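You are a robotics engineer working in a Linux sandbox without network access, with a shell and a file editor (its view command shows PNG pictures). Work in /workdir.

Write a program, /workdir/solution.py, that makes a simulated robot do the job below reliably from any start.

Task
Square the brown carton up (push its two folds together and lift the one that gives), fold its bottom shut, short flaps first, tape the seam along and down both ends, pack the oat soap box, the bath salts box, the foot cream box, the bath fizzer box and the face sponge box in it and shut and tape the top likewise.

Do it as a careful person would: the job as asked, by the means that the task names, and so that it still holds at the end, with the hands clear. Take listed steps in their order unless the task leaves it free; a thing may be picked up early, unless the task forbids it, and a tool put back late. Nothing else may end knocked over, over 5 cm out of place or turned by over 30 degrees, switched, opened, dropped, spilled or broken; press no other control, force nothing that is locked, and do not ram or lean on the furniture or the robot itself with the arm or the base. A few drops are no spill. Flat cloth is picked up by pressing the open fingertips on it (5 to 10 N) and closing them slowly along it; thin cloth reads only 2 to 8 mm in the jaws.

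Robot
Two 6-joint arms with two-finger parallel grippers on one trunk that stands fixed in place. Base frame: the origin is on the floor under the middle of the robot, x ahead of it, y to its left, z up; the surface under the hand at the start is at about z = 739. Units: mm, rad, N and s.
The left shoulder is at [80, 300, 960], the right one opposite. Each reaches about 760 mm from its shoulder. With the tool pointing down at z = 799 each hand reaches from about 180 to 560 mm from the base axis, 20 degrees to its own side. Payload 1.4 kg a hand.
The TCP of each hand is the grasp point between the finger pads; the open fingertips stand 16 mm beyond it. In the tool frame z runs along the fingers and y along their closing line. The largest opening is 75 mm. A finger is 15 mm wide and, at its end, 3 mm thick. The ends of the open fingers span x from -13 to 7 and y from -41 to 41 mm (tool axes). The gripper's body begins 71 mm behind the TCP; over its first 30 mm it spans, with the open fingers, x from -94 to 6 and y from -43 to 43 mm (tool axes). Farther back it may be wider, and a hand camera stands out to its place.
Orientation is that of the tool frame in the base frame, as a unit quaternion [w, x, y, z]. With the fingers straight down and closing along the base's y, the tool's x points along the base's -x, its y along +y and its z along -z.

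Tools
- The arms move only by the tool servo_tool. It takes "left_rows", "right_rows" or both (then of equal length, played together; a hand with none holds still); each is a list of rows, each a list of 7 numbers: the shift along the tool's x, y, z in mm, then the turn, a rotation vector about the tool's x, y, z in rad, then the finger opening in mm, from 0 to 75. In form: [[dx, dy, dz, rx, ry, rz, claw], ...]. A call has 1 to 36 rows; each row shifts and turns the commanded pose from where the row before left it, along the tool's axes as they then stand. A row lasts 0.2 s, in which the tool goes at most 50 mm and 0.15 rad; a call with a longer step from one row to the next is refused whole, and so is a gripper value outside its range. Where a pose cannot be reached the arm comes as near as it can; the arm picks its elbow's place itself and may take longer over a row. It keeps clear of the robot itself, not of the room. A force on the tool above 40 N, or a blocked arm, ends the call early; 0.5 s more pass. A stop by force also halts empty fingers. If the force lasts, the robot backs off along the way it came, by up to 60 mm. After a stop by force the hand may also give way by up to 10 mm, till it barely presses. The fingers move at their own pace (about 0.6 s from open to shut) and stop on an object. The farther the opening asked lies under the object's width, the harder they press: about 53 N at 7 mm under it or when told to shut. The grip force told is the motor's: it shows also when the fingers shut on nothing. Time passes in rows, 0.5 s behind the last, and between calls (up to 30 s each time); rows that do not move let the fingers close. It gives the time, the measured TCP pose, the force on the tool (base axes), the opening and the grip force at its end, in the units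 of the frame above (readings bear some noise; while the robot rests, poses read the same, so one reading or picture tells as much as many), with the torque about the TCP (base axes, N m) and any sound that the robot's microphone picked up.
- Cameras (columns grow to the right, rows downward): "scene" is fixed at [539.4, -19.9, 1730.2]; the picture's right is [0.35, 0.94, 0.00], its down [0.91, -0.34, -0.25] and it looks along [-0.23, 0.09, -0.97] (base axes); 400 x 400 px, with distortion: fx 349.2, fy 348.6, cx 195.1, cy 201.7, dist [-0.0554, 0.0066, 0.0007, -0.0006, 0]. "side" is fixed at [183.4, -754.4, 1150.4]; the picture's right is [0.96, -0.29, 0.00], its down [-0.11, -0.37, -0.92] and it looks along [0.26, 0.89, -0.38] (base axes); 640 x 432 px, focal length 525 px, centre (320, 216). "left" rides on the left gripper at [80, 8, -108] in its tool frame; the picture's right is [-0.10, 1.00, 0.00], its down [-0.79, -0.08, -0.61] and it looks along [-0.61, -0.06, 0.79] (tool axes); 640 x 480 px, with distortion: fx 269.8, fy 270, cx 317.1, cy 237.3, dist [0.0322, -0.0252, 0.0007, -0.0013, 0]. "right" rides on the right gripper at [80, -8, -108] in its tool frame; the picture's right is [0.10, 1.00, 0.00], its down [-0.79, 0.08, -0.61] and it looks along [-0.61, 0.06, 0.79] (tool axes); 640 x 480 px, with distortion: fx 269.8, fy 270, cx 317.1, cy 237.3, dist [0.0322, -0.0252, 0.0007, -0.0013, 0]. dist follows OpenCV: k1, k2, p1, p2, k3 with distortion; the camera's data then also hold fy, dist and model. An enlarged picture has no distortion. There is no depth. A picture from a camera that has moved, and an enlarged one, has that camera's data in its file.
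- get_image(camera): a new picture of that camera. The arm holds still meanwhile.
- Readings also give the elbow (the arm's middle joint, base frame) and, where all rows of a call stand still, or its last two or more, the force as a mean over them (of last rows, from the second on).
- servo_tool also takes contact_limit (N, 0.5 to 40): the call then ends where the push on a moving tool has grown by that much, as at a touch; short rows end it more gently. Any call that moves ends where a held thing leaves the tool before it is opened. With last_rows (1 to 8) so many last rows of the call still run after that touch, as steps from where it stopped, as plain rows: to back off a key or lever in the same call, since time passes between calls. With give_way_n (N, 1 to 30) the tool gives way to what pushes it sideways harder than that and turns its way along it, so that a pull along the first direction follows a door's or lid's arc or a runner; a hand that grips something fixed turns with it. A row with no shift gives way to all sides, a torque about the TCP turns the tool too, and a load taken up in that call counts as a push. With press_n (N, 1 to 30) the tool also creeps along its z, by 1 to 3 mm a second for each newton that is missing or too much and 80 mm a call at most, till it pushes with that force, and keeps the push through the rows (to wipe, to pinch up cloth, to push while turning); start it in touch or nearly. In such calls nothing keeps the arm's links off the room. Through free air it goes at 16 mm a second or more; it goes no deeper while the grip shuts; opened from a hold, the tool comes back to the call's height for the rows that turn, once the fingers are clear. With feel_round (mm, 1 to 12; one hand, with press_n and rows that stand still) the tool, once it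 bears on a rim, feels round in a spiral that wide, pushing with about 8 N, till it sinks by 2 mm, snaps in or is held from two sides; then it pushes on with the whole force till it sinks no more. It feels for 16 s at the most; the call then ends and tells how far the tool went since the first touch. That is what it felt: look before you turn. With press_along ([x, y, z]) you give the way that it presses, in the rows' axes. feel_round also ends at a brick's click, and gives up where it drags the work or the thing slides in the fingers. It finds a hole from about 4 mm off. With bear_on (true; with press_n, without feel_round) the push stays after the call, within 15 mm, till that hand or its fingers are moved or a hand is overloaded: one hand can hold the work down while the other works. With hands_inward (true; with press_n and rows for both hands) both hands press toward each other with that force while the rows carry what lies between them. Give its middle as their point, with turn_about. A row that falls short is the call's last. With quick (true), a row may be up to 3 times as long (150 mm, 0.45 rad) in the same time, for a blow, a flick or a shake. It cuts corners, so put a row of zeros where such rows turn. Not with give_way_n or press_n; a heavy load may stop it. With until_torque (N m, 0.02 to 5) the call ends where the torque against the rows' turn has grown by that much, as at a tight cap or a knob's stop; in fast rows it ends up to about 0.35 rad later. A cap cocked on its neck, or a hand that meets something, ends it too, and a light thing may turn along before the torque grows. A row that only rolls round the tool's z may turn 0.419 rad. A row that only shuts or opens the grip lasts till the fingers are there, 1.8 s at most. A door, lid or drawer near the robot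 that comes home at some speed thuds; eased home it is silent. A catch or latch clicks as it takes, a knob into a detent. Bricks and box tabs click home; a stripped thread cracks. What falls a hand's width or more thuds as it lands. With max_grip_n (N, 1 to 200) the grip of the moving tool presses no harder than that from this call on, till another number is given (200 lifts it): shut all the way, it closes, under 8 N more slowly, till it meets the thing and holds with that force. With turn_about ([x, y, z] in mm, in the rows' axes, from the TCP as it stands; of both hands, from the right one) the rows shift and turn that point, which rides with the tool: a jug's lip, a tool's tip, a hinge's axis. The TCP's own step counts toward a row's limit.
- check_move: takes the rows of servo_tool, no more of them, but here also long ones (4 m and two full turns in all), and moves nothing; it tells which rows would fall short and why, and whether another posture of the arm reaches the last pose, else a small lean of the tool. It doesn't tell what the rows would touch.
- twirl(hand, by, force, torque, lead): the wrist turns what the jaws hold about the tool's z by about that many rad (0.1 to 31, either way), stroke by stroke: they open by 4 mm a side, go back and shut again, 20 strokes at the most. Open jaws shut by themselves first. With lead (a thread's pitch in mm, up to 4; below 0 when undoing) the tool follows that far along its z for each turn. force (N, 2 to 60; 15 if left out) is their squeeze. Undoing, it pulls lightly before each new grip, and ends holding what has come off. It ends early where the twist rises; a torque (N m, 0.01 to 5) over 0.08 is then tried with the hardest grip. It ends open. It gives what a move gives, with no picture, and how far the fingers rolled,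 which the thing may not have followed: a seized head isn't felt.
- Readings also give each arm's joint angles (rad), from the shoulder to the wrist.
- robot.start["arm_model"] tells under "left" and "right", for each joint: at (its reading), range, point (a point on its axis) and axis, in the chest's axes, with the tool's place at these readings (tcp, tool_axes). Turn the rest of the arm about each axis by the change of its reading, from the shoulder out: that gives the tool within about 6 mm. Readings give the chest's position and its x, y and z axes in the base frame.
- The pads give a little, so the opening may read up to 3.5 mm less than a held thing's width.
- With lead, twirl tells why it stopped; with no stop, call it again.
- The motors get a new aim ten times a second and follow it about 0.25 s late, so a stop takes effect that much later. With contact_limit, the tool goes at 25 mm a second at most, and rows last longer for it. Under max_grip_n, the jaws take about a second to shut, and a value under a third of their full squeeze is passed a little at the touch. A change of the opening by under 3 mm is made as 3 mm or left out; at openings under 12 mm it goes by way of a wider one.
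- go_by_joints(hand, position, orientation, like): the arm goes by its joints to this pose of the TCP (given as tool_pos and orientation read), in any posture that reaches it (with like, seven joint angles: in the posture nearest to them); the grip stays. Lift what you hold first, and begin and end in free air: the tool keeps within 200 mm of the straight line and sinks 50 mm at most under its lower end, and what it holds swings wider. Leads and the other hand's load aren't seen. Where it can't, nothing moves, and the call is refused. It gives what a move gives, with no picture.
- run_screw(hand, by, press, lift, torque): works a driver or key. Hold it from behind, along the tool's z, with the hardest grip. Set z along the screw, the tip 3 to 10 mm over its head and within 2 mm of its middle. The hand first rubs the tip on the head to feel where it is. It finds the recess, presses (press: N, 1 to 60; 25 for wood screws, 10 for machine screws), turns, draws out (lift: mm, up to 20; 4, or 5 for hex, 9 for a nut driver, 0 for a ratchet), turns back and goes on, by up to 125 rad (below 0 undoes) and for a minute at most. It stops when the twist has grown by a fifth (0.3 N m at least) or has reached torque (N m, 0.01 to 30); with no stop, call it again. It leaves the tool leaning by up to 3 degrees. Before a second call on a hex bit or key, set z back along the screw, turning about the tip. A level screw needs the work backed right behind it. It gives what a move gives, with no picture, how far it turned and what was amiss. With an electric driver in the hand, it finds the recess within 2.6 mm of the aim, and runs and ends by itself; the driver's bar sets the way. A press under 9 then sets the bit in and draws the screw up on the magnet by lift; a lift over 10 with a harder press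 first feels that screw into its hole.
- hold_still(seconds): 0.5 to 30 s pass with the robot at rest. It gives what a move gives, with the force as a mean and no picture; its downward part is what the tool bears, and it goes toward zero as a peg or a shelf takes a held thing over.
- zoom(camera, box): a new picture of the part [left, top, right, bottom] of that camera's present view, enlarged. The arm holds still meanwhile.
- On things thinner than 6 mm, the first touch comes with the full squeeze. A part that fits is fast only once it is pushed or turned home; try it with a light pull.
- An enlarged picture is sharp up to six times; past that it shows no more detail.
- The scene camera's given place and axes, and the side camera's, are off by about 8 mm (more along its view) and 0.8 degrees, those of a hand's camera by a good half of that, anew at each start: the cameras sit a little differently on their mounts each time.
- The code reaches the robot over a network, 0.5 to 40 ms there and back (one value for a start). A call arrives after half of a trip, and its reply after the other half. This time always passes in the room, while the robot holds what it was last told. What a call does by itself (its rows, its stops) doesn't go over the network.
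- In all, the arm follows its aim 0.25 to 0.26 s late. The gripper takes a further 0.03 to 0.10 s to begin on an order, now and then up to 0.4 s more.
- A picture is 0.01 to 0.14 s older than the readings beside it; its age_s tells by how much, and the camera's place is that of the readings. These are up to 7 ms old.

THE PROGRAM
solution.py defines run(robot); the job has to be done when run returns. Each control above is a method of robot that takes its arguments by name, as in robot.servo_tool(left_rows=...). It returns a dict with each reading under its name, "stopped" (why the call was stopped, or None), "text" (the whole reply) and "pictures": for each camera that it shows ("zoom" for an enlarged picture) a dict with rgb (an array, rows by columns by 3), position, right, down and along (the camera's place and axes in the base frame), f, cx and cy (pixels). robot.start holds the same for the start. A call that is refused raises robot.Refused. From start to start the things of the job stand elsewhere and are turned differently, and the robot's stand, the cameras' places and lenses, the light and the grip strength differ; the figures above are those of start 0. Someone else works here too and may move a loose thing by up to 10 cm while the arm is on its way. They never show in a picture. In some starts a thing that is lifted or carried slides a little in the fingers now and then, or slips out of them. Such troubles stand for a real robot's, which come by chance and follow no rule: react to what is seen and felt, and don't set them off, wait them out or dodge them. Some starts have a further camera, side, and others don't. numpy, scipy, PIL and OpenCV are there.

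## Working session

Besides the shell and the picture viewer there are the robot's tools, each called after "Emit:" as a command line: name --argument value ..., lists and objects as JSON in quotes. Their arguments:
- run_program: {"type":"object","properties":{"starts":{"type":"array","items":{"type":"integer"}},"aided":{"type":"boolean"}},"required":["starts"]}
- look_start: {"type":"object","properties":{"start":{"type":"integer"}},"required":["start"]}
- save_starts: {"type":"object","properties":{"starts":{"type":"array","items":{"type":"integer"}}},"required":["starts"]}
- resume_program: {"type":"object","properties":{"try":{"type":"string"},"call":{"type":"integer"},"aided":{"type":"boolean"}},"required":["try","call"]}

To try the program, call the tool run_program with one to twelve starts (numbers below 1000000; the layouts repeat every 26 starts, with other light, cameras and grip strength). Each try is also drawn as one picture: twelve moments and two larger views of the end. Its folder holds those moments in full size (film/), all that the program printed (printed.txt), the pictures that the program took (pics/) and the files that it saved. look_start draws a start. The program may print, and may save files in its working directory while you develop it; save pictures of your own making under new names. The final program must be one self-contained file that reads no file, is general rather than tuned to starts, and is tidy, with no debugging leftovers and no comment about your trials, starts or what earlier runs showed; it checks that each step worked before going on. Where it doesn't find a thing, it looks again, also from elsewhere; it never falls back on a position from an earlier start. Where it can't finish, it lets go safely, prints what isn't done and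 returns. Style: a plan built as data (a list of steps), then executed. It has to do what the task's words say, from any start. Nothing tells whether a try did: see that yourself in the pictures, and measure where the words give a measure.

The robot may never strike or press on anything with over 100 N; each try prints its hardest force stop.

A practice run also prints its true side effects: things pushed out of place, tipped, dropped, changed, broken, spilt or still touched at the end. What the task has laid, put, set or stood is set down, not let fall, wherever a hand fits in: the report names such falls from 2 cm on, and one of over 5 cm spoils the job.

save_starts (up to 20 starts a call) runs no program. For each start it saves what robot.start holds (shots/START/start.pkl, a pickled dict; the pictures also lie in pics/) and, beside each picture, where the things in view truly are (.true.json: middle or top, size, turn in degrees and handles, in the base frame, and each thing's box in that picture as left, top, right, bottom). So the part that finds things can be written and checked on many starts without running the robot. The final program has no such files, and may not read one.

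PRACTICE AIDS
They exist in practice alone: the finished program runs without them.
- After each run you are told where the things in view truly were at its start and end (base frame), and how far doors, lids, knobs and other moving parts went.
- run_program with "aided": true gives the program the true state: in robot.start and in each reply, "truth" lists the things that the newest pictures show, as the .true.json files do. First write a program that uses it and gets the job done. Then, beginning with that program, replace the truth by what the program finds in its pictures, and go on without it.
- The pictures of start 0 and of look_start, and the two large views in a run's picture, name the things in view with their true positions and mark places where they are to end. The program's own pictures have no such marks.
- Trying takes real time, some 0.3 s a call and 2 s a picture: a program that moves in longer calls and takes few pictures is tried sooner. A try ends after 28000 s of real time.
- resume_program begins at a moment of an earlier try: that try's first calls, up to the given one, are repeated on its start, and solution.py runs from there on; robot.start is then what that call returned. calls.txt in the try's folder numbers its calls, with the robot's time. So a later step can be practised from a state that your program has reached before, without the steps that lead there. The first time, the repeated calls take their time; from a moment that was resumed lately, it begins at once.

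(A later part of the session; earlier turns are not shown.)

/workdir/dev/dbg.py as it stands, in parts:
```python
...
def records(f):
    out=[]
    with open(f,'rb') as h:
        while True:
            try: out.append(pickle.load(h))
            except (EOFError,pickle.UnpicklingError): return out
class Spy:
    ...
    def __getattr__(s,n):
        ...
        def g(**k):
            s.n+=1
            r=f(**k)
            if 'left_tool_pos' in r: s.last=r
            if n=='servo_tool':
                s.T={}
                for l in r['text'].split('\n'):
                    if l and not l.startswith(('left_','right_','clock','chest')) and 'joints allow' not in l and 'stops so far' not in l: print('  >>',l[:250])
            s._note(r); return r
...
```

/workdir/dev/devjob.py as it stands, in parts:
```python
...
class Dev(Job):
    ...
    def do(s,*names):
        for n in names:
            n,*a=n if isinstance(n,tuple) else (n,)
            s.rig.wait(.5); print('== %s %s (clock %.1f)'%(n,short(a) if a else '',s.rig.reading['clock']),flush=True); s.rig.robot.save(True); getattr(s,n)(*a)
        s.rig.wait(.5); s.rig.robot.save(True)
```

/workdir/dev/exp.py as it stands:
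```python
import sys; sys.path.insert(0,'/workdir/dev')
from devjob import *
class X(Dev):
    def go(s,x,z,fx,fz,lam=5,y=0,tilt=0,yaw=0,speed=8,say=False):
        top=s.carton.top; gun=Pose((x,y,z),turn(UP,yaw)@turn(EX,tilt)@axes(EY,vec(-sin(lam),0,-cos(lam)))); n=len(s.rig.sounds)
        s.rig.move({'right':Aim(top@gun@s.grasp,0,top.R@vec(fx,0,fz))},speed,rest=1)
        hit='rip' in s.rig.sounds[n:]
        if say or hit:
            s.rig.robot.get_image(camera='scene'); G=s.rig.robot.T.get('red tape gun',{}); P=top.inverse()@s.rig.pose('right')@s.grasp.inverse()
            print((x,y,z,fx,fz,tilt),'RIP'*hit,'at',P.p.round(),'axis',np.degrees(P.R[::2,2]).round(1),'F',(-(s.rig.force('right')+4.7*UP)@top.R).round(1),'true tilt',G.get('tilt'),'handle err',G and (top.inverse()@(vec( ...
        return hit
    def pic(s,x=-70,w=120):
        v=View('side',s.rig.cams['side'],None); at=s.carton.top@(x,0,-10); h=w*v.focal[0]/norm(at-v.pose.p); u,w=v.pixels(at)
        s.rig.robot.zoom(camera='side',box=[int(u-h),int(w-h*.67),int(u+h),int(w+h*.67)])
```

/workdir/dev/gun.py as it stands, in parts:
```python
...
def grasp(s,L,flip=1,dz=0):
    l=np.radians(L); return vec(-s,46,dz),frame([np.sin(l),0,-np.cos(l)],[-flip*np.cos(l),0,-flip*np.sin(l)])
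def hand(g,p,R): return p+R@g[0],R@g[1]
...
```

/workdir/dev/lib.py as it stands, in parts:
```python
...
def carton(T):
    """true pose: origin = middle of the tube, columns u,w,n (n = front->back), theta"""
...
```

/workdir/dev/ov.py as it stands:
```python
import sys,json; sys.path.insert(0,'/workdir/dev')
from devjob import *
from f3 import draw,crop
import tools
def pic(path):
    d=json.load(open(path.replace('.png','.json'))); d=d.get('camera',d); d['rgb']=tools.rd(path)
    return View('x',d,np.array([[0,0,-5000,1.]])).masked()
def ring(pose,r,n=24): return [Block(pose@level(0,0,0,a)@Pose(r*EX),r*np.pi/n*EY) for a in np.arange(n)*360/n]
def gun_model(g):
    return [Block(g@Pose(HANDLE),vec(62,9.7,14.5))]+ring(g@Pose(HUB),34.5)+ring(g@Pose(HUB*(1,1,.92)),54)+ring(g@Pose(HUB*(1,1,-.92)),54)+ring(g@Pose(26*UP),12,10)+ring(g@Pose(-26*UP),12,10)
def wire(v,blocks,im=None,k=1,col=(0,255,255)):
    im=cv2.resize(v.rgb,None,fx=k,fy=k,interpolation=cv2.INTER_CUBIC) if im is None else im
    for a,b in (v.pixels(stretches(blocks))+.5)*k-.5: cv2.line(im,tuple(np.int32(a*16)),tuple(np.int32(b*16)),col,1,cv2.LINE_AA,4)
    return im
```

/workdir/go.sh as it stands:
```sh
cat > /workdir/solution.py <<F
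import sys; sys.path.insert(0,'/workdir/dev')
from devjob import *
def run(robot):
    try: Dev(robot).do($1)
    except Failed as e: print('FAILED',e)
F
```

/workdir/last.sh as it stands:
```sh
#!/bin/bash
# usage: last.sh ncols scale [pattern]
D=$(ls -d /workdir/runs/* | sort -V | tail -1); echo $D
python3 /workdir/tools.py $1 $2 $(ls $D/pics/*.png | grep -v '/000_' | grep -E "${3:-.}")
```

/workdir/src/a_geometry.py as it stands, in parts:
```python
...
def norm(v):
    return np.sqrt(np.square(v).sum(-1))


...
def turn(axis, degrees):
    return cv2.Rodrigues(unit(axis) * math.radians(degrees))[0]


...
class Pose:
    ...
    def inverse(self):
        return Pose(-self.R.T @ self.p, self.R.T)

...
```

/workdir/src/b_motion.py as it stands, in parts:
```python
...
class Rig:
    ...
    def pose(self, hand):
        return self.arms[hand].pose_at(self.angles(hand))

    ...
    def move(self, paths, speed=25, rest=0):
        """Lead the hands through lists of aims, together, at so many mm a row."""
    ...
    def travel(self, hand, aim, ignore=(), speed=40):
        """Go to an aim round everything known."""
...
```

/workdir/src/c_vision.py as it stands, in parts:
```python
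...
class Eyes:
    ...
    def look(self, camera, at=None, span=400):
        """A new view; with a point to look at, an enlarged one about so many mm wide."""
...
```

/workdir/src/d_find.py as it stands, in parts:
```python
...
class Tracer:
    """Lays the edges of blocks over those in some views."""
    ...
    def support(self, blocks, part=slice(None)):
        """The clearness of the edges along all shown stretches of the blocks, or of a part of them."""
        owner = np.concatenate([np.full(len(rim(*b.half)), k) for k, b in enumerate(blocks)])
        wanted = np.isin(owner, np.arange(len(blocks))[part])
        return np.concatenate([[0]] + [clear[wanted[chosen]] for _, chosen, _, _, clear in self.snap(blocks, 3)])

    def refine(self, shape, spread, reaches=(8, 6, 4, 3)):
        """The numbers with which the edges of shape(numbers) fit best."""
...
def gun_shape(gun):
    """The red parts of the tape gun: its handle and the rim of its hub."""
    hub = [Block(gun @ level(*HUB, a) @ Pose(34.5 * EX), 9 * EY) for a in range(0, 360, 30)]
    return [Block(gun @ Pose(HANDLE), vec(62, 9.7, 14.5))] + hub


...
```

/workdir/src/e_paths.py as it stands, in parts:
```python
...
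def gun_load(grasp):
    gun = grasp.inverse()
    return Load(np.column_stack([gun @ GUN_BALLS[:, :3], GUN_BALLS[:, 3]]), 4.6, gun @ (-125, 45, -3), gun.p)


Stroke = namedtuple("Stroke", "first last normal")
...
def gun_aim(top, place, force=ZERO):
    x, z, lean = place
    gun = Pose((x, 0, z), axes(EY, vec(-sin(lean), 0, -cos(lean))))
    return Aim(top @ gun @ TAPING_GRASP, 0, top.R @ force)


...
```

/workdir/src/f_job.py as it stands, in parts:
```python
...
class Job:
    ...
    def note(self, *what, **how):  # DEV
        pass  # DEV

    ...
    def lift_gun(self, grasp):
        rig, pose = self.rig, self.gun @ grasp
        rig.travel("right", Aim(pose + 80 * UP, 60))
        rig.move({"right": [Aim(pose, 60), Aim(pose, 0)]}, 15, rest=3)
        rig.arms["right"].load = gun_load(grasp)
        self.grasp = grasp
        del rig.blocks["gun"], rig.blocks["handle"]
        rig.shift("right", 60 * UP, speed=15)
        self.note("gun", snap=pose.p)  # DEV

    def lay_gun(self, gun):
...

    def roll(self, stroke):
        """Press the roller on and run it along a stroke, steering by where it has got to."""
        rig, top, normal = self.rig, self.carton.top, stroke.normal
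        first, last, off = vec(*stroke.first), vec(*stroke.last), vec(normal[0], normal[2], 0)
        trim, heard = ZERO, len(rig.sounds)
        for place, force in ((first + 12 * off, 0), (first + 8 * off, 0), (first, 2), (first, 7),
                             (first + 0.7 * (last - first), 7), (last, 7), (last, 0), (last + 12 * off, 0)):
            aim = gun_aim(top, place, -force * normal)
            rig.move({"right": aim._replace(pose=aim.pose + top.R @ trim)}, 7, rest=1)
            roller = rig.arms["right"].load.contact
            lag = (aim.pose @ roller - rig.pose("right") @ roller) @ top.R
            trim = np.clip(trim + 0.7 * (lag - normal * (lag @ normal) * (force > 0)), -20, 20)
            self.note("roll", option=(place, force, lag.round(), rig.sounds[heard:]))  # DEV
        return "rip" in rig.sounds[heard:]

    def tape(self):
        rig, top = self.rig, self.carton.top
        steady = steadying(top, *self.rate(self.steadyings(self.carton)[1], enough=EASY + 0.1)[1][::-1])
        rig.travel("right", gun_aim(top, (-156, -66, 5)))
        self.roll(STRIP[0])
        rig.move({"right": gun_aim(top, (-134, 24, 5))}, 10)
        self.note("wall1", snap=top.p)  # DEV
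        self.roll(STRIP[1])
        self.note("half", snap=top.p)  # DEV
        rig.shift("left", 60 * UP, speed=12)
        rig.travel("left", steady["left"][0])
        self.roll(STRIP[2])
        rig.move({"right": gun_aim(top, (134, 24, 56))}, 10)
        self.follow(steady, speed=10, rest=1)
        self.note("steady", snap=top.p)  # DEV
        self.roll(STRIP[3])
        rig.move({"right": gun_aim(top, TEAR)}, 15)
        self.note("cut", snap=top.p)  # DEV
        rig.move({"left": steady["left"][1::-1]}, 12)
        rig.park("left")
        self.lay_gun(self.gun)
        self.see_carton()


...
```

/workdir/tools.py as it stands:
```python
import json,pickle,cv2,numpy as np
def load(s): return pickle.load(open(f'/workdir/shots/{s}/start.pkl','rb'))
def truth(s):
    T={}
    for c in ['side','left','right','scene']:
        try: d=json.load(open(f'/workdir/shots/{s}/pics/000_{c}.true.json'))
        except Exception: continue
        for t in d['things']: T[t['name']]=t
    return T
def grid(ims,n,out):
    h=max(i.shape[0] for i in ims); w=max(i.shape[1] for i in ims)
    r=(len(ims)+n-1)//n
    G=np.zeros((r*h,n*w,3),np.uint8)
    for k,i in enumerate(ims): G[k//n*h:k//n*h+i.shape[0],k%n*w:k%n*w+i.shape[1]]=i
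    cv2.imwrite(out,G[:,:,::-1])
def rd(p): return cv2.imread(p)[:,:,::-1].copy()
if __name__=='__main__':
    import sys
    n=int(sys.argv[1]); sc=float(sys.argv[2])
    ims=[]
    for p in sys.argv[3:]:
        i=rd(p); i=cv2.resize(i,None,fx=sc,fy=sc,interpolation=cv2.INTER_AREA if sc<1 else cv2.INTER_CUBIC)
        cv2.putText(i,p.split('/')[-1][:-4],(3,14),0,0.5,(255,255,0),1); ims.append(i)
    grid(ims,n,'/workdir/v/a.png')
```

Emit:
resume_program --try "063_start4" --call 179 --aided true

```text
start 4: the program ran to its end; ended at 410 s after 34 calls; force stops 0; side effects: parcel back bottom is still touched; parcel front bottom is still touched; parcel gun is still touched; picture: runs/065_start4/film.png
truly, at the start (base frame, mm): brown carton middle [420.0, -104.0, 738.0], turned -93.0 degrees; oat soap box middle [530.0, 124.0, 759.0], turned 3.0 degrees; brown carton inside top [375.0, -101.0, 815.0], turned -93.0 degrees; bath salts box middle [524.0, 213.0, 762.0], turned 8.0 degrees; foot cream box middle [625.0, 177.0, 759.0], turned -83.0 degrees; bath fizzer box middle [709.0, 139.0, 763.0], turned -89.0 degrees; face sponge box middle [699.0, 228.0, 758.0], turned -80.0 degrees; brown carton left bottom flap middle [337.0, -64.0, 745.0], turned to 0.0 degrees (shut 90.0, open 0.0); brown carton front bottom flap middle [331.0, -99.0, 738.0], turned to 0.0 degrees (shut 90.0, open 0.0); brown carton left wall middle [422.0, -69.0, 745.0], turned to 2.0 degrees (shut 90.0, open 0.0); brown carton back bottom flap middle [322.0, -248.0, 747.0], turned to 0.0 degrees (shut 90.0, open 0.0); brown carton back wall middle [411.0, -254.0, 747.0], turned to 178.0 degrees (shut 90.0, open 0.0); brown carton right bottom flap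 middle [324.0, -283.0, 741.0], turned to -0.0 degrees (shut 90.0, open 0.0); brown carton left top flap middle [507.0, -74.0, 745.0], turned to 0.0 degrees (shut 90.0, open 0.0); brown carton front top flap middle [508.0, -109.0, 738.0], turned to 0.0 degrees (shut 90.0, open 0.0); brown carton right wall middle [409.0, -289.0, 741.0], turned to 2.0 degrees (shut 90.0, open 0.0)
truly, at the end (base frame, mm): brown carton middle [417.0, -170.0, 863.0], turned -46.0 degrees; oat soap box middle [530.0, 124.0, 759.0], turned 3.0 degrees; brown carton inside top [471.0, -116.0, 908.0], turned -46.0 degrees; bath salts box middle [524.0, 213.0, 762.0], turned 8.0 degrees; foot cream box middle [625.0, 177.0, 759.0], turned -83.0 degrees; bath fizzer box middle [709.0, 139.0, 763.0], turned -89.0 degrees; face sponge box middle [699.0, 228.0, 758.0], turned -80.0 degrees; brown carton left bottom flap middle [421.0, -67.0, 910.0], turned to 90.1 degrees (shut 90.0, open 0.0); red tape gun middle [511.0, -188.0, 1074.0], turned -14.0 degrees; brown carton left wall middle [395.0, -39.0, 863.0], turned to 87.4 degrees (shut 90.0, open 0.0); brown carton back bottom flap middle [503.0, -94.0, 913.0], turned to 90.3 degrees (shut 90.0, open 0.0); brown carton front bottom flap middle [444.0, -143.0, 913.0], turned to 90.3 degrees (shut 90.0, open 0.0); brown carton back wall middle [531.0, -67.0, 863.0], turned to 92.5 degrees (shut 90.0, open 0.0); brown carton right bottom flap middle [526.0, -170.0, 910.0], turned to 90.2 degrees (shut 90.0, open 0.0); brown carton left top flap middle [395.0, -39.0, 778.0], turned to 0.0 degrees (shut 90.0, open 0.0); brown carton back top flap middle [530.0, -67.0, 774.0], turned to 0.4 degrees (shut 90.0, open 0.0)
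truly, parts that move: brown carton left bottom flap turns from 90 (shut) to 0 (open) degrees: 0 at the start, 0 to 90.1 on the way, 90.1 at the end; brown carton front bottom flap turns from 90 (shut) to 0 (open) degrees: 0 at the start, 0 to 90.3 on the way, 90.3 at the end; brown carton left wall turns from 90 (shut) to 0 (open) degrees: 2 at the start, 2 to 87.4 on the way, 87.4 at the end; brown carton back bottom flap turns from 90 (shut) to 0 (open) degrees: 0 at the start, 0 to 90.3 on the way, 90.3 at the end; brown carton back wall turns from 90 (shut) to 0 (open) degrees: 178 at the start, 92.5 to 178 on the way, 92.5 at the end; brown carton right bottom flap turns from 90 (shut) to 0 (open) degrees: -0 at the start, -0 to 90.2 on the way, 90.2 at the end; brown carton left top flap turns from 90 (shut) to 0 (open) degrees: 0 at the start, 0 to 0 on the way, 0 at the end; brown carton front top flap turns from 90 (shut) to 0 (open) degrees: 0 at the start, 0 to 0 on the way, 0 at the end
== a  (clock 383.3)
(-126, 0, -58, 6, 0, 0)  at [-120.   -0.  -59.] axis [-0.5 -0.2] F [ 6.1  0.2 -1.3] true tilt 94 handle err [-5. 13.  3.]
  >> heard: rip
(-126, 0, -10, 6, 0, 0) RIP at [-119.    4.  -16.] axis [-0.2  0.8] F [ 5.5 -0.3  0.5] true tilt 93 handle err [-4. 13.  2.]
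(-126, 0, -3, 6, 0, 0)  at [-119.    3.  -10.] axis [0.  0.8] F [ 6.2 -0.4 -0. ] true tilt 93 handle err [-5. 12.  2.]
(-105, 0, 24, 0, 0, 0)  at [-106.   -2.   26.] axis [-0.1 -0.5] F [ 2.6  2.3 -2.1] true tilt 94 handle err [-3. 12.  1.]
  >> heard: rip
(-105, 0, 15, 0, -2, 0) RIP at [-102.    1.   13.] axis [-0.   0.1] F [ 1.1 -0.1 -2.3] true tilt 93 handle err [-3. 11.  2.]
(-105, 0, 15, 0, -7, 0)  at [-102.    3.   11.] axis [0.1 0.5] F [ 0.8  0.6 -5.3] true tilt 93 handle err [-2. 12.  4.]
(-90, 0, 15, 0, -7, 0)  at [-96.   3.  12.] axis [0.9 0.4] F [ 1.2  1.3 -5.8] true tilt 93 handle err [-3. 12.  3.]
  >> heard: rip
(-75, 0, 15, 0, -7, 0) RIP at [-82.   2.  11.] axis [0.9 0.3] F [ 0.6 -0.2 -7.2] true tilt 93 handle err [-2. 12.  4.]
(-60, 0, 15, 0, -7, 0)  at [-70.   2.  11.] axis [0.8 0.2] F [ 0.8  0.9 -8.3] true tilt 94 handle err [-3. 12.  5.]
  >> heard: rip
(-60, 15, 15, 0, -7, 0) RIP at [-65.  14.  11.] axis [0.1 0.1] F [ 1.   1.6 -6. ] true tilt 94 handle err [ 0. 10.  5.]
  >> heard: rip
(-30, 15, 15, 0, -7, 0) RIP at [-39.  17.  11.] axis [0.7 0.1] F [ 0.8  0.7 -8.2] true tilt 94 handle err [-2. 12.  5.]
```

```bash
cd /workdir && ./last.sh 3 0.8 zoom
```

```text
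/workdir/runs/065_start4
```

View /workdir/v/a.png

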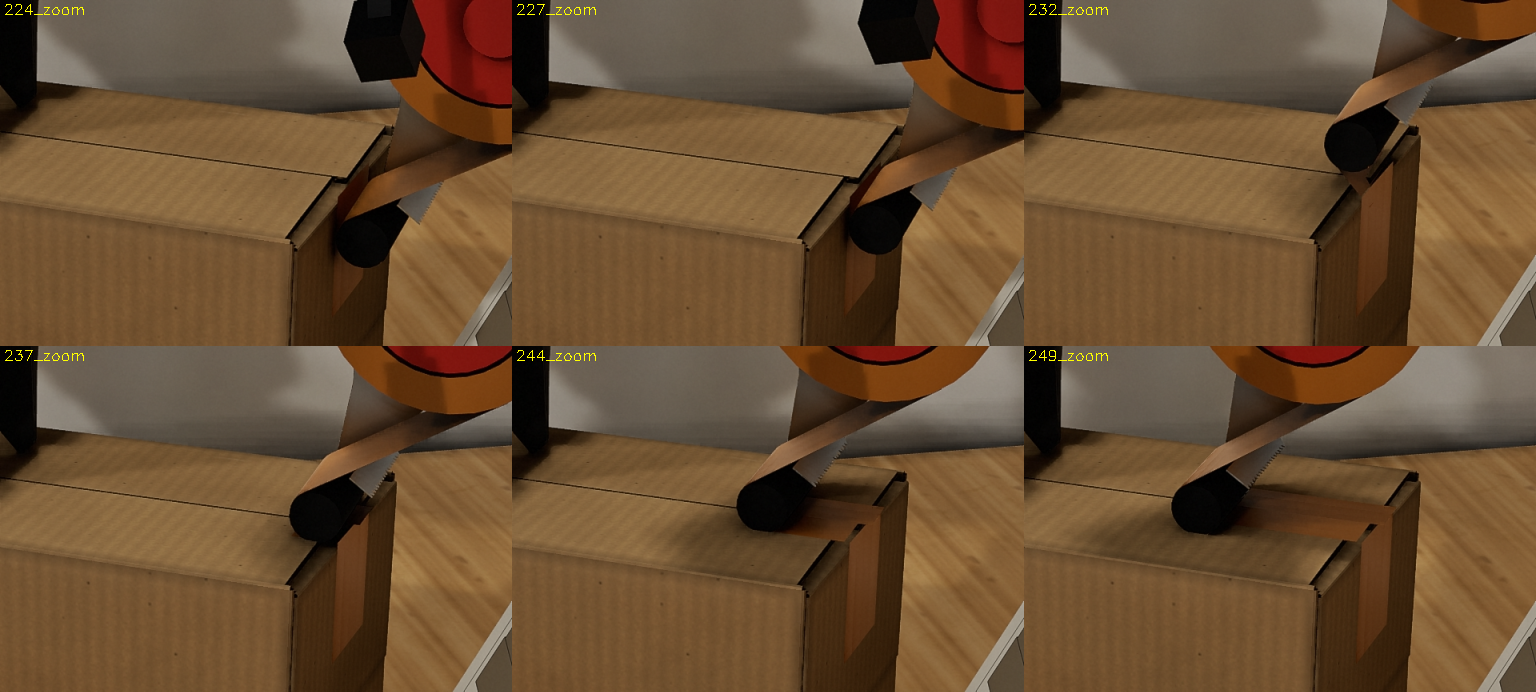

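```bash
cd /workdir && cat > solution.py <<'E'
import sys; sys.path.insert(0,'/workdir/dev')
from exp import *
import dbg
class Y(X):
    def at(s): return (s.carton.top.inverse()@s.rig.pose('right')@s.grasp.inverse()).p
    def g(s,x,z,fx,fz):
        n=len(s.rig.sounds); s.rig.move({'right':gun_aim(s.carton.top,(x,z,5),vec(fx,0,fz))},8,rest=1)
        s.o+=' %.0f%s'%(s.at()[2 if fx else 0],''.join(w[0].upper() for w in s.rig.sounds[n:])) if abs(fx+fz)>3 or s.rig.sounds[n:] else ' .'
    def hop(s,a,b): s.g(a,22,0,0); s.g(b,22,0,0); s.g(b,15,0,-1); s.g(b,15,0,-6)
    def a(s):
        dbg.print=lambda *a,**k:None; s.o='wall'
        s.rig.travel('right',gun_aim(s.carton.top,(-150,-64,5))); s.g(-126,-64,1,0)
        for z in range(-64,3,3): s.g(-126,z,5,0)
        s.pic(); s.g(-128,-6,0,0); s.g(-134,24,0,0); s.pic(); s.o+='\ntop'; s.hop(-134,-95)
        for x in range(-92,-78,3): s.g(x,15,0,-6)
        s.hop(-84,-53); s.pic(); s.hop(-53,-28); s.pic(); s.g(-15,15,0,-6); s.hop(-20,-42); s.pic(); s.g(-5,15,0,-6); s.pic()
        print(s.o)
def run(robot): Y(robot).do('a')
E
```

```text
(no output)
```

Emit:
resume_program --try "063_start4" --call 179

```text
start 4: the program ran to its end; ended at 443 s after 58 calls; force stops 0; side effects: parcel back bottom is still touched; parcel front bottom is still touched; parcel gun is still touched; picture: runs/066_start4/film.png
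truly, at the start (base frame, mm): brown carton middle [420.0, -104.0, 738.0], turned -93.0 degrees; oat soap box middle [530.0, 124.0, 759.0], turned 3.0 degrees; brown carton inside top [375.0, -101.0, 815.0], turned -93.0 degrees; bath salts box middle [524.0, 213.0, 762.0], turned 8.0 degrees; foot cream box middle [625.0, 177.0, 759.0], turned -83.0 degrees; bath fizzer box middle [709.0, 139.0, 763.0], turned -89.0 degrees; face sponge box middle [699.0, 228.0, 758.0], turned -80.0 degrees; brown carton left bottom flap middle [337.0, -64.0, 745.0], turned to 0.0 degrees (shut 90.0, open 0.0); brown carton front bottom flap middle [331.0, -99.0, 738.0], turned to 0.0 degrees (shut 90.0, open 0.0); brown carton left wall middle [422.0, -69.0, 745.0], turned to 2.0 degrees (shut 90.0, open 0.0); brown carton back bottom flap middle [322.0, -248.0, 747.0], turned to 0.0 degrees (shut 90.0, open 0.0); brown carton back wall middle [411.0, -254.0, 747.0], turned to 178.0 degrees (shut 90.0, open 0.0); brown carton right bottom flap middle [324.0, -283.0, 741.0], turned to -0.0 degrees (shut 90.0, open 0.0); brown carton left top flap middle [507.0, -74.0, 745.0], turned to 0.0 degrees (shut 90.0, open 0.0); brown carton front top flap middle [508.0, -109.0, 738.0], turned to 0.0 degrees (shut 90.0, open 0.0); brown carton right wall middle [409.0, -289.0, 741.0], turned to 2.0 degrees (shut 90.0, open 0.0)
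truly, at the end (base frame, mm): brown carton middle [417.0, -170.0, 863.0], turned -45.0 degrees; oat soap box middle [530.0, 124.0, 759.0], turned 3.0 degrees; brown carton inside top [471.0, -116.0, 908.0], turned -45.0 degrees; bath salts box middle [524.0, 213.0, 762.0], turned 8.0 degrees; foot cream box middle [625.0, 177.0, 759.0], turned -83.0 degrees; bath fizzer box middle [709.0, 139.0, 763.0], turned -89.0 degrees; face sponge box middle [699.0, 228.0, 758.0], turned -80.0 degrees; brown carton left bottom flap middle [421.0, -67.0, 910.0], turned to 90.1 degrees (shut 90.0, open 0.0); red tape gun middle [503.0, -158.0, 1073.0], turned -16.0 degrees; brown carton left wall middle [395.0, -39.0, 863.0], turned to 87.5 degrees (shut 90.0, open 0.0); brown carton back bottom flap middle [503.0, -94.0, 913.0], turned to 90.3 degrees (shut 90.0, open 0.0); brown carton front bottom flap middle [444.0, -143.0, 913.0], turned to 90.3 degrees (shut 90.0, open 0.0); brown carton back wall middle [531.0, -67.0, 863.0], turned to 92.5 degrees (shut 90.0, open 0.0); brown carton right bottom flap middle [526.0, -170.0, 910.0], turned to 90.3 degrees (shut 90.0, open 0.0); brown carton left top flap middle [395.0, -39.0, 778.0], turned to 0.0 degrees (shut 90.0, open 0.0); brown carton back top flap middle [530.0, -67.0, 774.0], turned to 0.4 degrees (shut 90.0, open 0.0)
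truly, parts that move: brown carton left bottom flap turns from 90 (shut) to 0 (open) degrees: 0 at the start, 0 to 90.1 on the way, 90.1 at the end; brown carton front bottom flap turns from 90 (shut) to 0 (open) degrees: 0 at the start, 0 to 90.3 on the way, 90.3 at the end; brown carton left wall turns from 90 (shut) to 0 (open) degrees: 2 at the start, 2 to 87.5 on the way, 87.5 at the end; brown carton back bottom flap turns from 90 (shut) to 0 (open) degrees: 0 at the start, 0 to 90.3 on the way, 90.3 at the end; brown carton back wall turns from 90 (shut) to 0 (open) degrees: 178 at the start, 92.5 to 178 on the way, 92.5 at the end; brown carton right bottom flap turns from 90 (shut) to 0 (open) degrees: -0 at the start, -0 to 90.3 on the way, 90.3 at the end; brown carton left top flap turns from 90 (shut) to 0 (open) degrees: 0 at the start, 0 to 0 on the way, 0 at the end; brown carton front top flap turns from 90 (shut) to 0 (open) degrees: 0 at the start, 0 to 0 on the way, 0 at the end
== a  (clock 383.3)
wall . -64 -64 -62 -59 -58 -55 -52 -48R -44 -42 -40 -37R -35 -32 -28 -24 -22 -19 -16R -14 -10 -7 -3 . .
top . . . -93R -92 -91 -89 -86R -84 . . . -50R . . . -25R -17 . . . -38R -11R
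```

```bash
cd /workdir && ./last.sh 3 0.6 zoom
```

```text
/workdir/runs/066_start4
```

View /workdir/v/a.png

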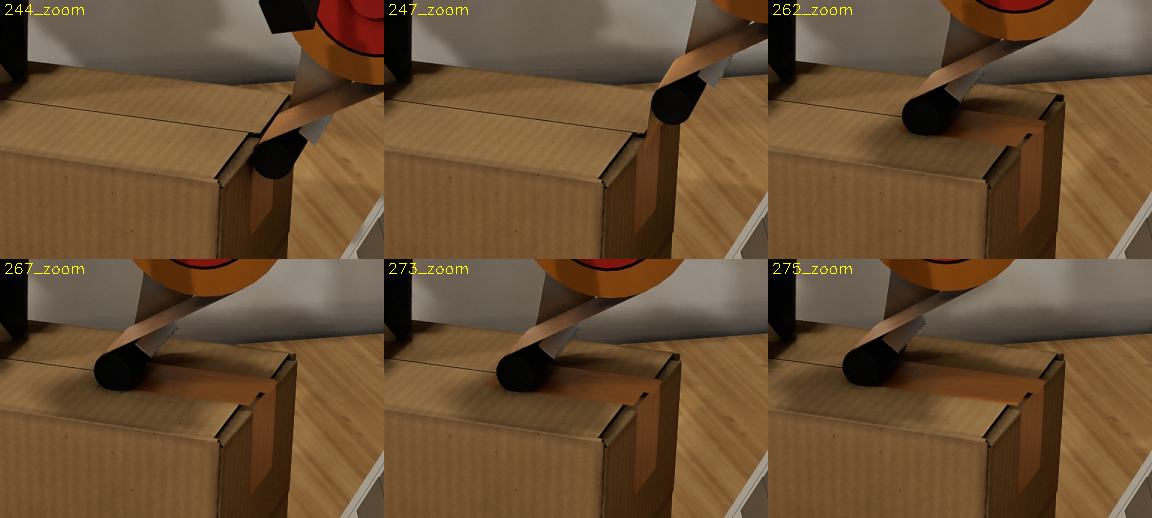

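```bash
cd /workdir
cat > /tmp/a.py <<'E'
import sys; sys.path.insert(0,'/workdir/dev')
from ov import *
what,views,T,carton,height,blocks,hands=records('/workdir/runs/061_start4/views.pkl')[-1]
v=views[1]; H=hands['right']
def gun(x): return H@Pose((x[0],x[3],x[1]),turn(EY,x[2]))@TAPING_GRASP.inverse()
ims=[]
for tint in (RED,None):
    tr=Tracer([v],tint); x=tr.refine(lambda x:gun_shape(gun(x)),(6,3,6,2),(8,6,4,3,2,2)); print(x,tr.support(gun_shape(gun(x))).mean(),TAPING_GRASP@(H.inverse()@gun(x).p))
    ims.append(wire(v,gun_model(gun(x))))
ims.append(tools.rd('runs/066_start4/pics/267_zoom.png'))
tools.grid(ims,3,'v/a.png')
E
python3 /tmp/a.py
```

```text
[-2.4 -0.2  1.3  0.2] 0.49516616281726883 [-2.4 -0.2  4.1]
[-2.8 -0.2  0.6  1. ] 0.555629096021373 [-2.8 -1.   1.8]
```

View /workdir/v/a.png

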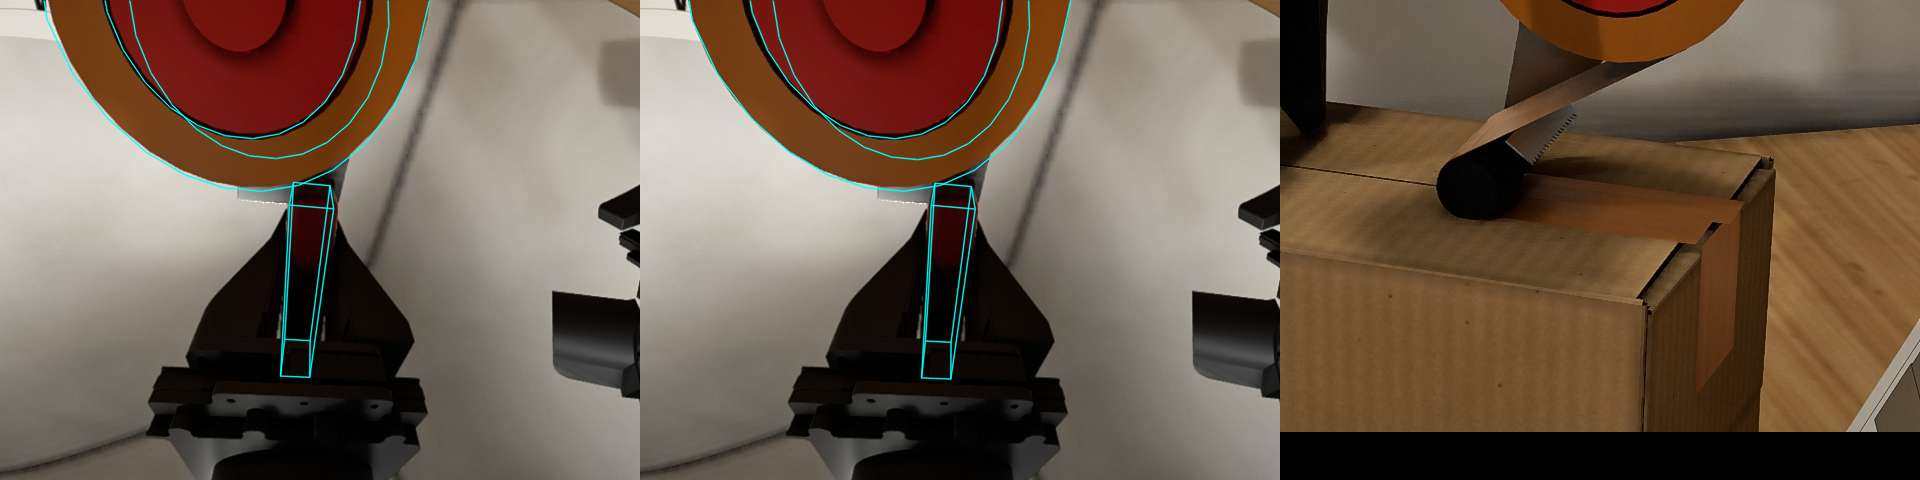

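```bash
cd /workdir && python3 - <<'E'
p='src/f_job.py'; s=open(p).read()
s=s.replace('''        rig.arms["right"].load = gun_load(grasp)
        self.grasp = grasp
''','''        self.note("on tray", views=[self.eyes.look("right")])  # DEV
        rig.arms["right"].load = gun_load(grasp)
        self.grasp = grasp
''')
s=s.replace('''        self.note("gun", snap=pose.p)  # DEV
''','''        self.note("lifted", views=[self.eyes.look("right")])  # DEV
''')
a=s.index('    def roll('); b=s.index('    def tape(')
s=s[:a]+'''    def roll(self, stroke):
        """Press the roller on and run it along a stroke, steering by where it has got to."""
        rig, top, normal = self.rig, self.carton.top, stroke.normal
        first, last, off = vec(*stroke.first), vec(*stroke.last), vec(normal[0], normal[2], 0)
        press, trim = 5.5 + 1.5 * normal[2], ZERO
        legs = np.linspace(first, last, 2 + int(norm((last - first)[:2]) / 22))
        o = []  # DEV
        for place, force in ((first + 10 * off, 0), (first, 1), *((leg, press) for leg in legs),
                             (last + 2 * off, 0), (last + 12 * off, 0)):
            aim, heard = gun_aim(top, place, -force * normal), len(rig.sounds)
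            rig.move({"right": aim._replace(pose=aim.pose + top.R @ trim)}, 7, rest=1)
            roller = rig.arms["right"].load.contact
            lag = (aim.pose @ roller - rig.pose("right") @ roller) @ top.R
            trim = np.clip(trim + 0.7 * (lag - normal * (lag @ normal) * (force > 0)), -20, 20)
            o.append("%d,%d,%d" % tuple(((place[0], 0, place[1]) - lag).round()) + "".join(w[0].upper() for w in rig.sounds[heard:]))  # DEV
        self.note("roll", option=o, views=[self.eyes.look("right")])  # DEV

'''+s[b:]
open(p,'w').write(s)
p='src/e_paths.py'; s=open(p).read()
a=s.index('STRIP ='); b=s.index('TEAR =')
s=s[:a]+'''STRIP = [Stroke((-126, -58, 5), (-126, -6, 5), -EX), Stroke((-102, 15, 5), (-10, 15, 5), UP),
         Stroke((-18, 15, 5), (103, 15, 56), UP), Stroke((126, -9, 56), (126, -58, 56), EX)]
'''+s[b:]
open(p,'w').write(s)
p='dev/dbg.py'; s=open(p).read()
s=s.replace("'clock','chest'))","'clock','chest','heard: rip'))")
open(p,'w').write(s)
E
sh go.sh "'hold','tape'"
```

```text
(no output)
```

Emit:
resume_program --try "063_start4" --call 167 --aided true

```text
start 4: the program ran to its end; ended at 491 s after 86 calls; force stops 0; side effects: none; picture: runs/067_start4/film.png
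truly, at the start (base frame, mm): brown carton middle [420.0, -104.0, 738.0], turned -93.0 degrees; oat soap box middle [530.0, 124.0, 759.0], turned 3.0 degrees; brown carton inside top [375.0, -101.0, 815.0], turned -93.0 degrees; bath salts box middle [524.0, 213.0, 762.0], turned 8.0 degrees; foot cream box middle [625.0, 177.0, 759.0], turned -83.0 degrees; bath fizzer box middle [709.0, 139.0, 763.0], turned -89.0 degrees; face sponge box middle [699.0, 228.0, 758.0], turned -80.0 degrees; brown carton left bottom flap middle [337.0, -64.0, 745.0], turned to 0.0 degrees (shut 90.0, open 0.0); brown carton front bottom flap middle [331.0, -99.0, 738.0], turned to 0.0 degrees (shut 90.0, open 0.0); brown carton left wall middle [422.0, -69.0, 745.0], turned to 2.0 degrees (shut 90.0, open 0.0); brown carton back bottom flap middle [322.0, -248.0, 747.0], turned to 0.0 degrees (shut 90.0, open 0.0); brown carton back wall middle [411.0, -254.0, 747.0], turned to 178.0 degrees (shut 90.0, open 0.0); brown carton right bottom flap middle [324.0, -283.0, 741.0], turned to -0.0 degrees (shut 90.0, open 0.0); brown carton left top flap middle [507.0, -74.0, 745.0], turned to 0.0 degrees (shut 90.0, open 0.0); brown carton front top flap middle [508.0, -109.0, 738.0], turned to 0.0 degrees (shut 90.0, open 0.0); brown carton right wall middle [409.0, -289.0, 741.0], turned to 2.0 degrees (shut 90.0, open 0.0)
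truly, at the end (base frame, mm): brown carton middle [432.0, -171.0, 863.0], turned -40.0 degrees; oat soap box middle [530.0, 124.0, 759.0], turned 3.0 degrees; brown carton inside top [481.0, -112.0, 908.0], turned -40.0 degrees; bath salts box middle [524.0, 213.0, 762.0], turned 8.0 degrees; foot cream box middle [625.0, 177.0, 759.0], turned -83.0 degrees; bath fizzer box middle [709.0, 139.0, 763.0], turned -89.0 degrees; face sponge box middle [699.0, 228.0, 758.0], turned -80.0 degrees; brown carton left bottom flap middle [426.0, -68.0, 910.0], turned to 90.0 degrees (shut 90.0, open 0.0); brown carton left wall middle [398.0, -42.0, 863.0], turned to 87.4 degrees (shut 90.0, open 0.0); brown carton front bottom flap middle [456.0, -141.0, 913.0], turned to 90.3 degrees (shut 90.0, open 0.0); brown carton back bottom flap middle [511.0, -86.0, 913.0], turned to 90.3 degrees (shut 90.0, open 0.0); brown carton left top flap middle [398.0, -42.0, 778.0], turned to 0.0 degrees (shut 90.0, open 0.0); brown carton right bottom flap middle [541.0, -160.0, 910.0], turned to 90.0 degrees (shut 90.0, open 0.0); brown carton back wall middle [535.0, -57.0, 863.0], turned to 92.6 degrees (shut 90.0, open 0.0); brown carton front top flap middle [432.0, -170.0, 774.0], turned to 1.1 degrees (shut 90.0, open 0.0); brown carton right wall middle [569.0, -186.0, 863.0], turned to 87.4 degrees (shut 90.0, open 0.0)
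truly, parts that move: brown carton left bottom flap turns from 90 (shut) to 0 (open) degrees: 0 at the start, 0 to 90.1 on the way, 90 at the end; brown carton front bottom flap turns from 90 (shut) to 0 (open) degrees: 0 at the start, 0 to 90.3 on the way, 90.3 at the end; brown carton left wall turns from 90 (shut) to 0 (open) degrees: 2 at the start, 2 to 88.5 on the way, 87.4 at the end; brown carton back bottom flap turns from 90 (shut) to 0 (open) degrees: 0 at the start, -0.8 to 90.3 on the way, 90.3 at the end; brown carton back wall turns from 90 (shut) to 0 (open) degrees: 178 at the start, 91.5 to 178 on the way, 92.6 at the end; brown carton right bottom flap turns from 90 (shut) to 0 (open) degrees: -0 at the start, -0 to 90.3 on the way, 90 at the end; brown carton left top flap turns from 90 (shut) to 0 (open) degrees: 0 at the start, 0 to 0 on the way, 0 at the end; brown carton front top flap turns from 90 (shut) to 0 (open) degrees: 0 at the start, 0 to 1.9 on the way, 1.1 at the end
== hold  (clock 365.7)
#8 held L e[-7 11 -6] F[-2  2 19] w50 R e[1 1 1] F[ 0  0 -4] w22 c[ 474 -118  863] az134 w-89 th87.4 kb90 fb90 lb90 rb90
seen c[ 474 -118  863] az134 w-89 th87.4 kb90 fb90 lb90 rb90
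== tape  (clock 383.6)
  roll  (-137,-2,-58 -126,2,-58 -121,2,-58 -121,3,-47R -121,1,-26R -121,0,-8R -130,-5,1 -134,-2,0) 
#24 wall1 L e[-7 10 -6] F[-2  2 18] w50 R e[ 1  1 -1] F[-1  1 -6] w22 c[ 474 -118  863] az134 w-89 th87.4 kb90 fb90 lb90 rb90 kt1
  roll  (-103,-1,26 -102,3,15 -101,2,13R -92,-2,13 -70,-2,12R -49,0,13R -27,0,12R -10,0,12R -2,-3,20 -5,-2,27) 
#37 half L e[-7 10 -6] F[-3  2 19] w50 R e[2 3 3] F[ 0  0 -4] w22 c[ 474 -118  863] az134 w-89 th87.4 kb90 fb90 lb90 rb90 kt1
  roll  (-16,-2,28 -16,3,14 -16,4,12R -7,-2,12R 20,0,12R 43,0,12R 63,1,11R 83,0,11RR 103,1,11R 104,-2,16 106,-3,25) 
#55 steady L e[ 1  4 -3] F[ 0  0 15] w0 R e[-1  1  1] F[ 0 -1 -4] w22 c[ 471 -116  863] az132 w-89 th87.4 kb90 fb90 lb90 rb90
  roll  (138,-2,-6 128,0,-9 117,6,-7R 117,2,-22R 118,-1,-41R 118,0,-57 127,-4,-64 139,-2,-61) 
  >> heard: snap
#67 cut L e[ 2  4 -4] F[-1  0 15] w0 R e[ 0  1 -1] F[ 0  0 -5] w22 c[ 484 -114  863] az139 w-89 th87.4 kb90 fb90 lb90 rb90
seen c[ 484 -114  863] az139 w-89 th87.4 kb90 fb90 lb90 rb90 ft1
```

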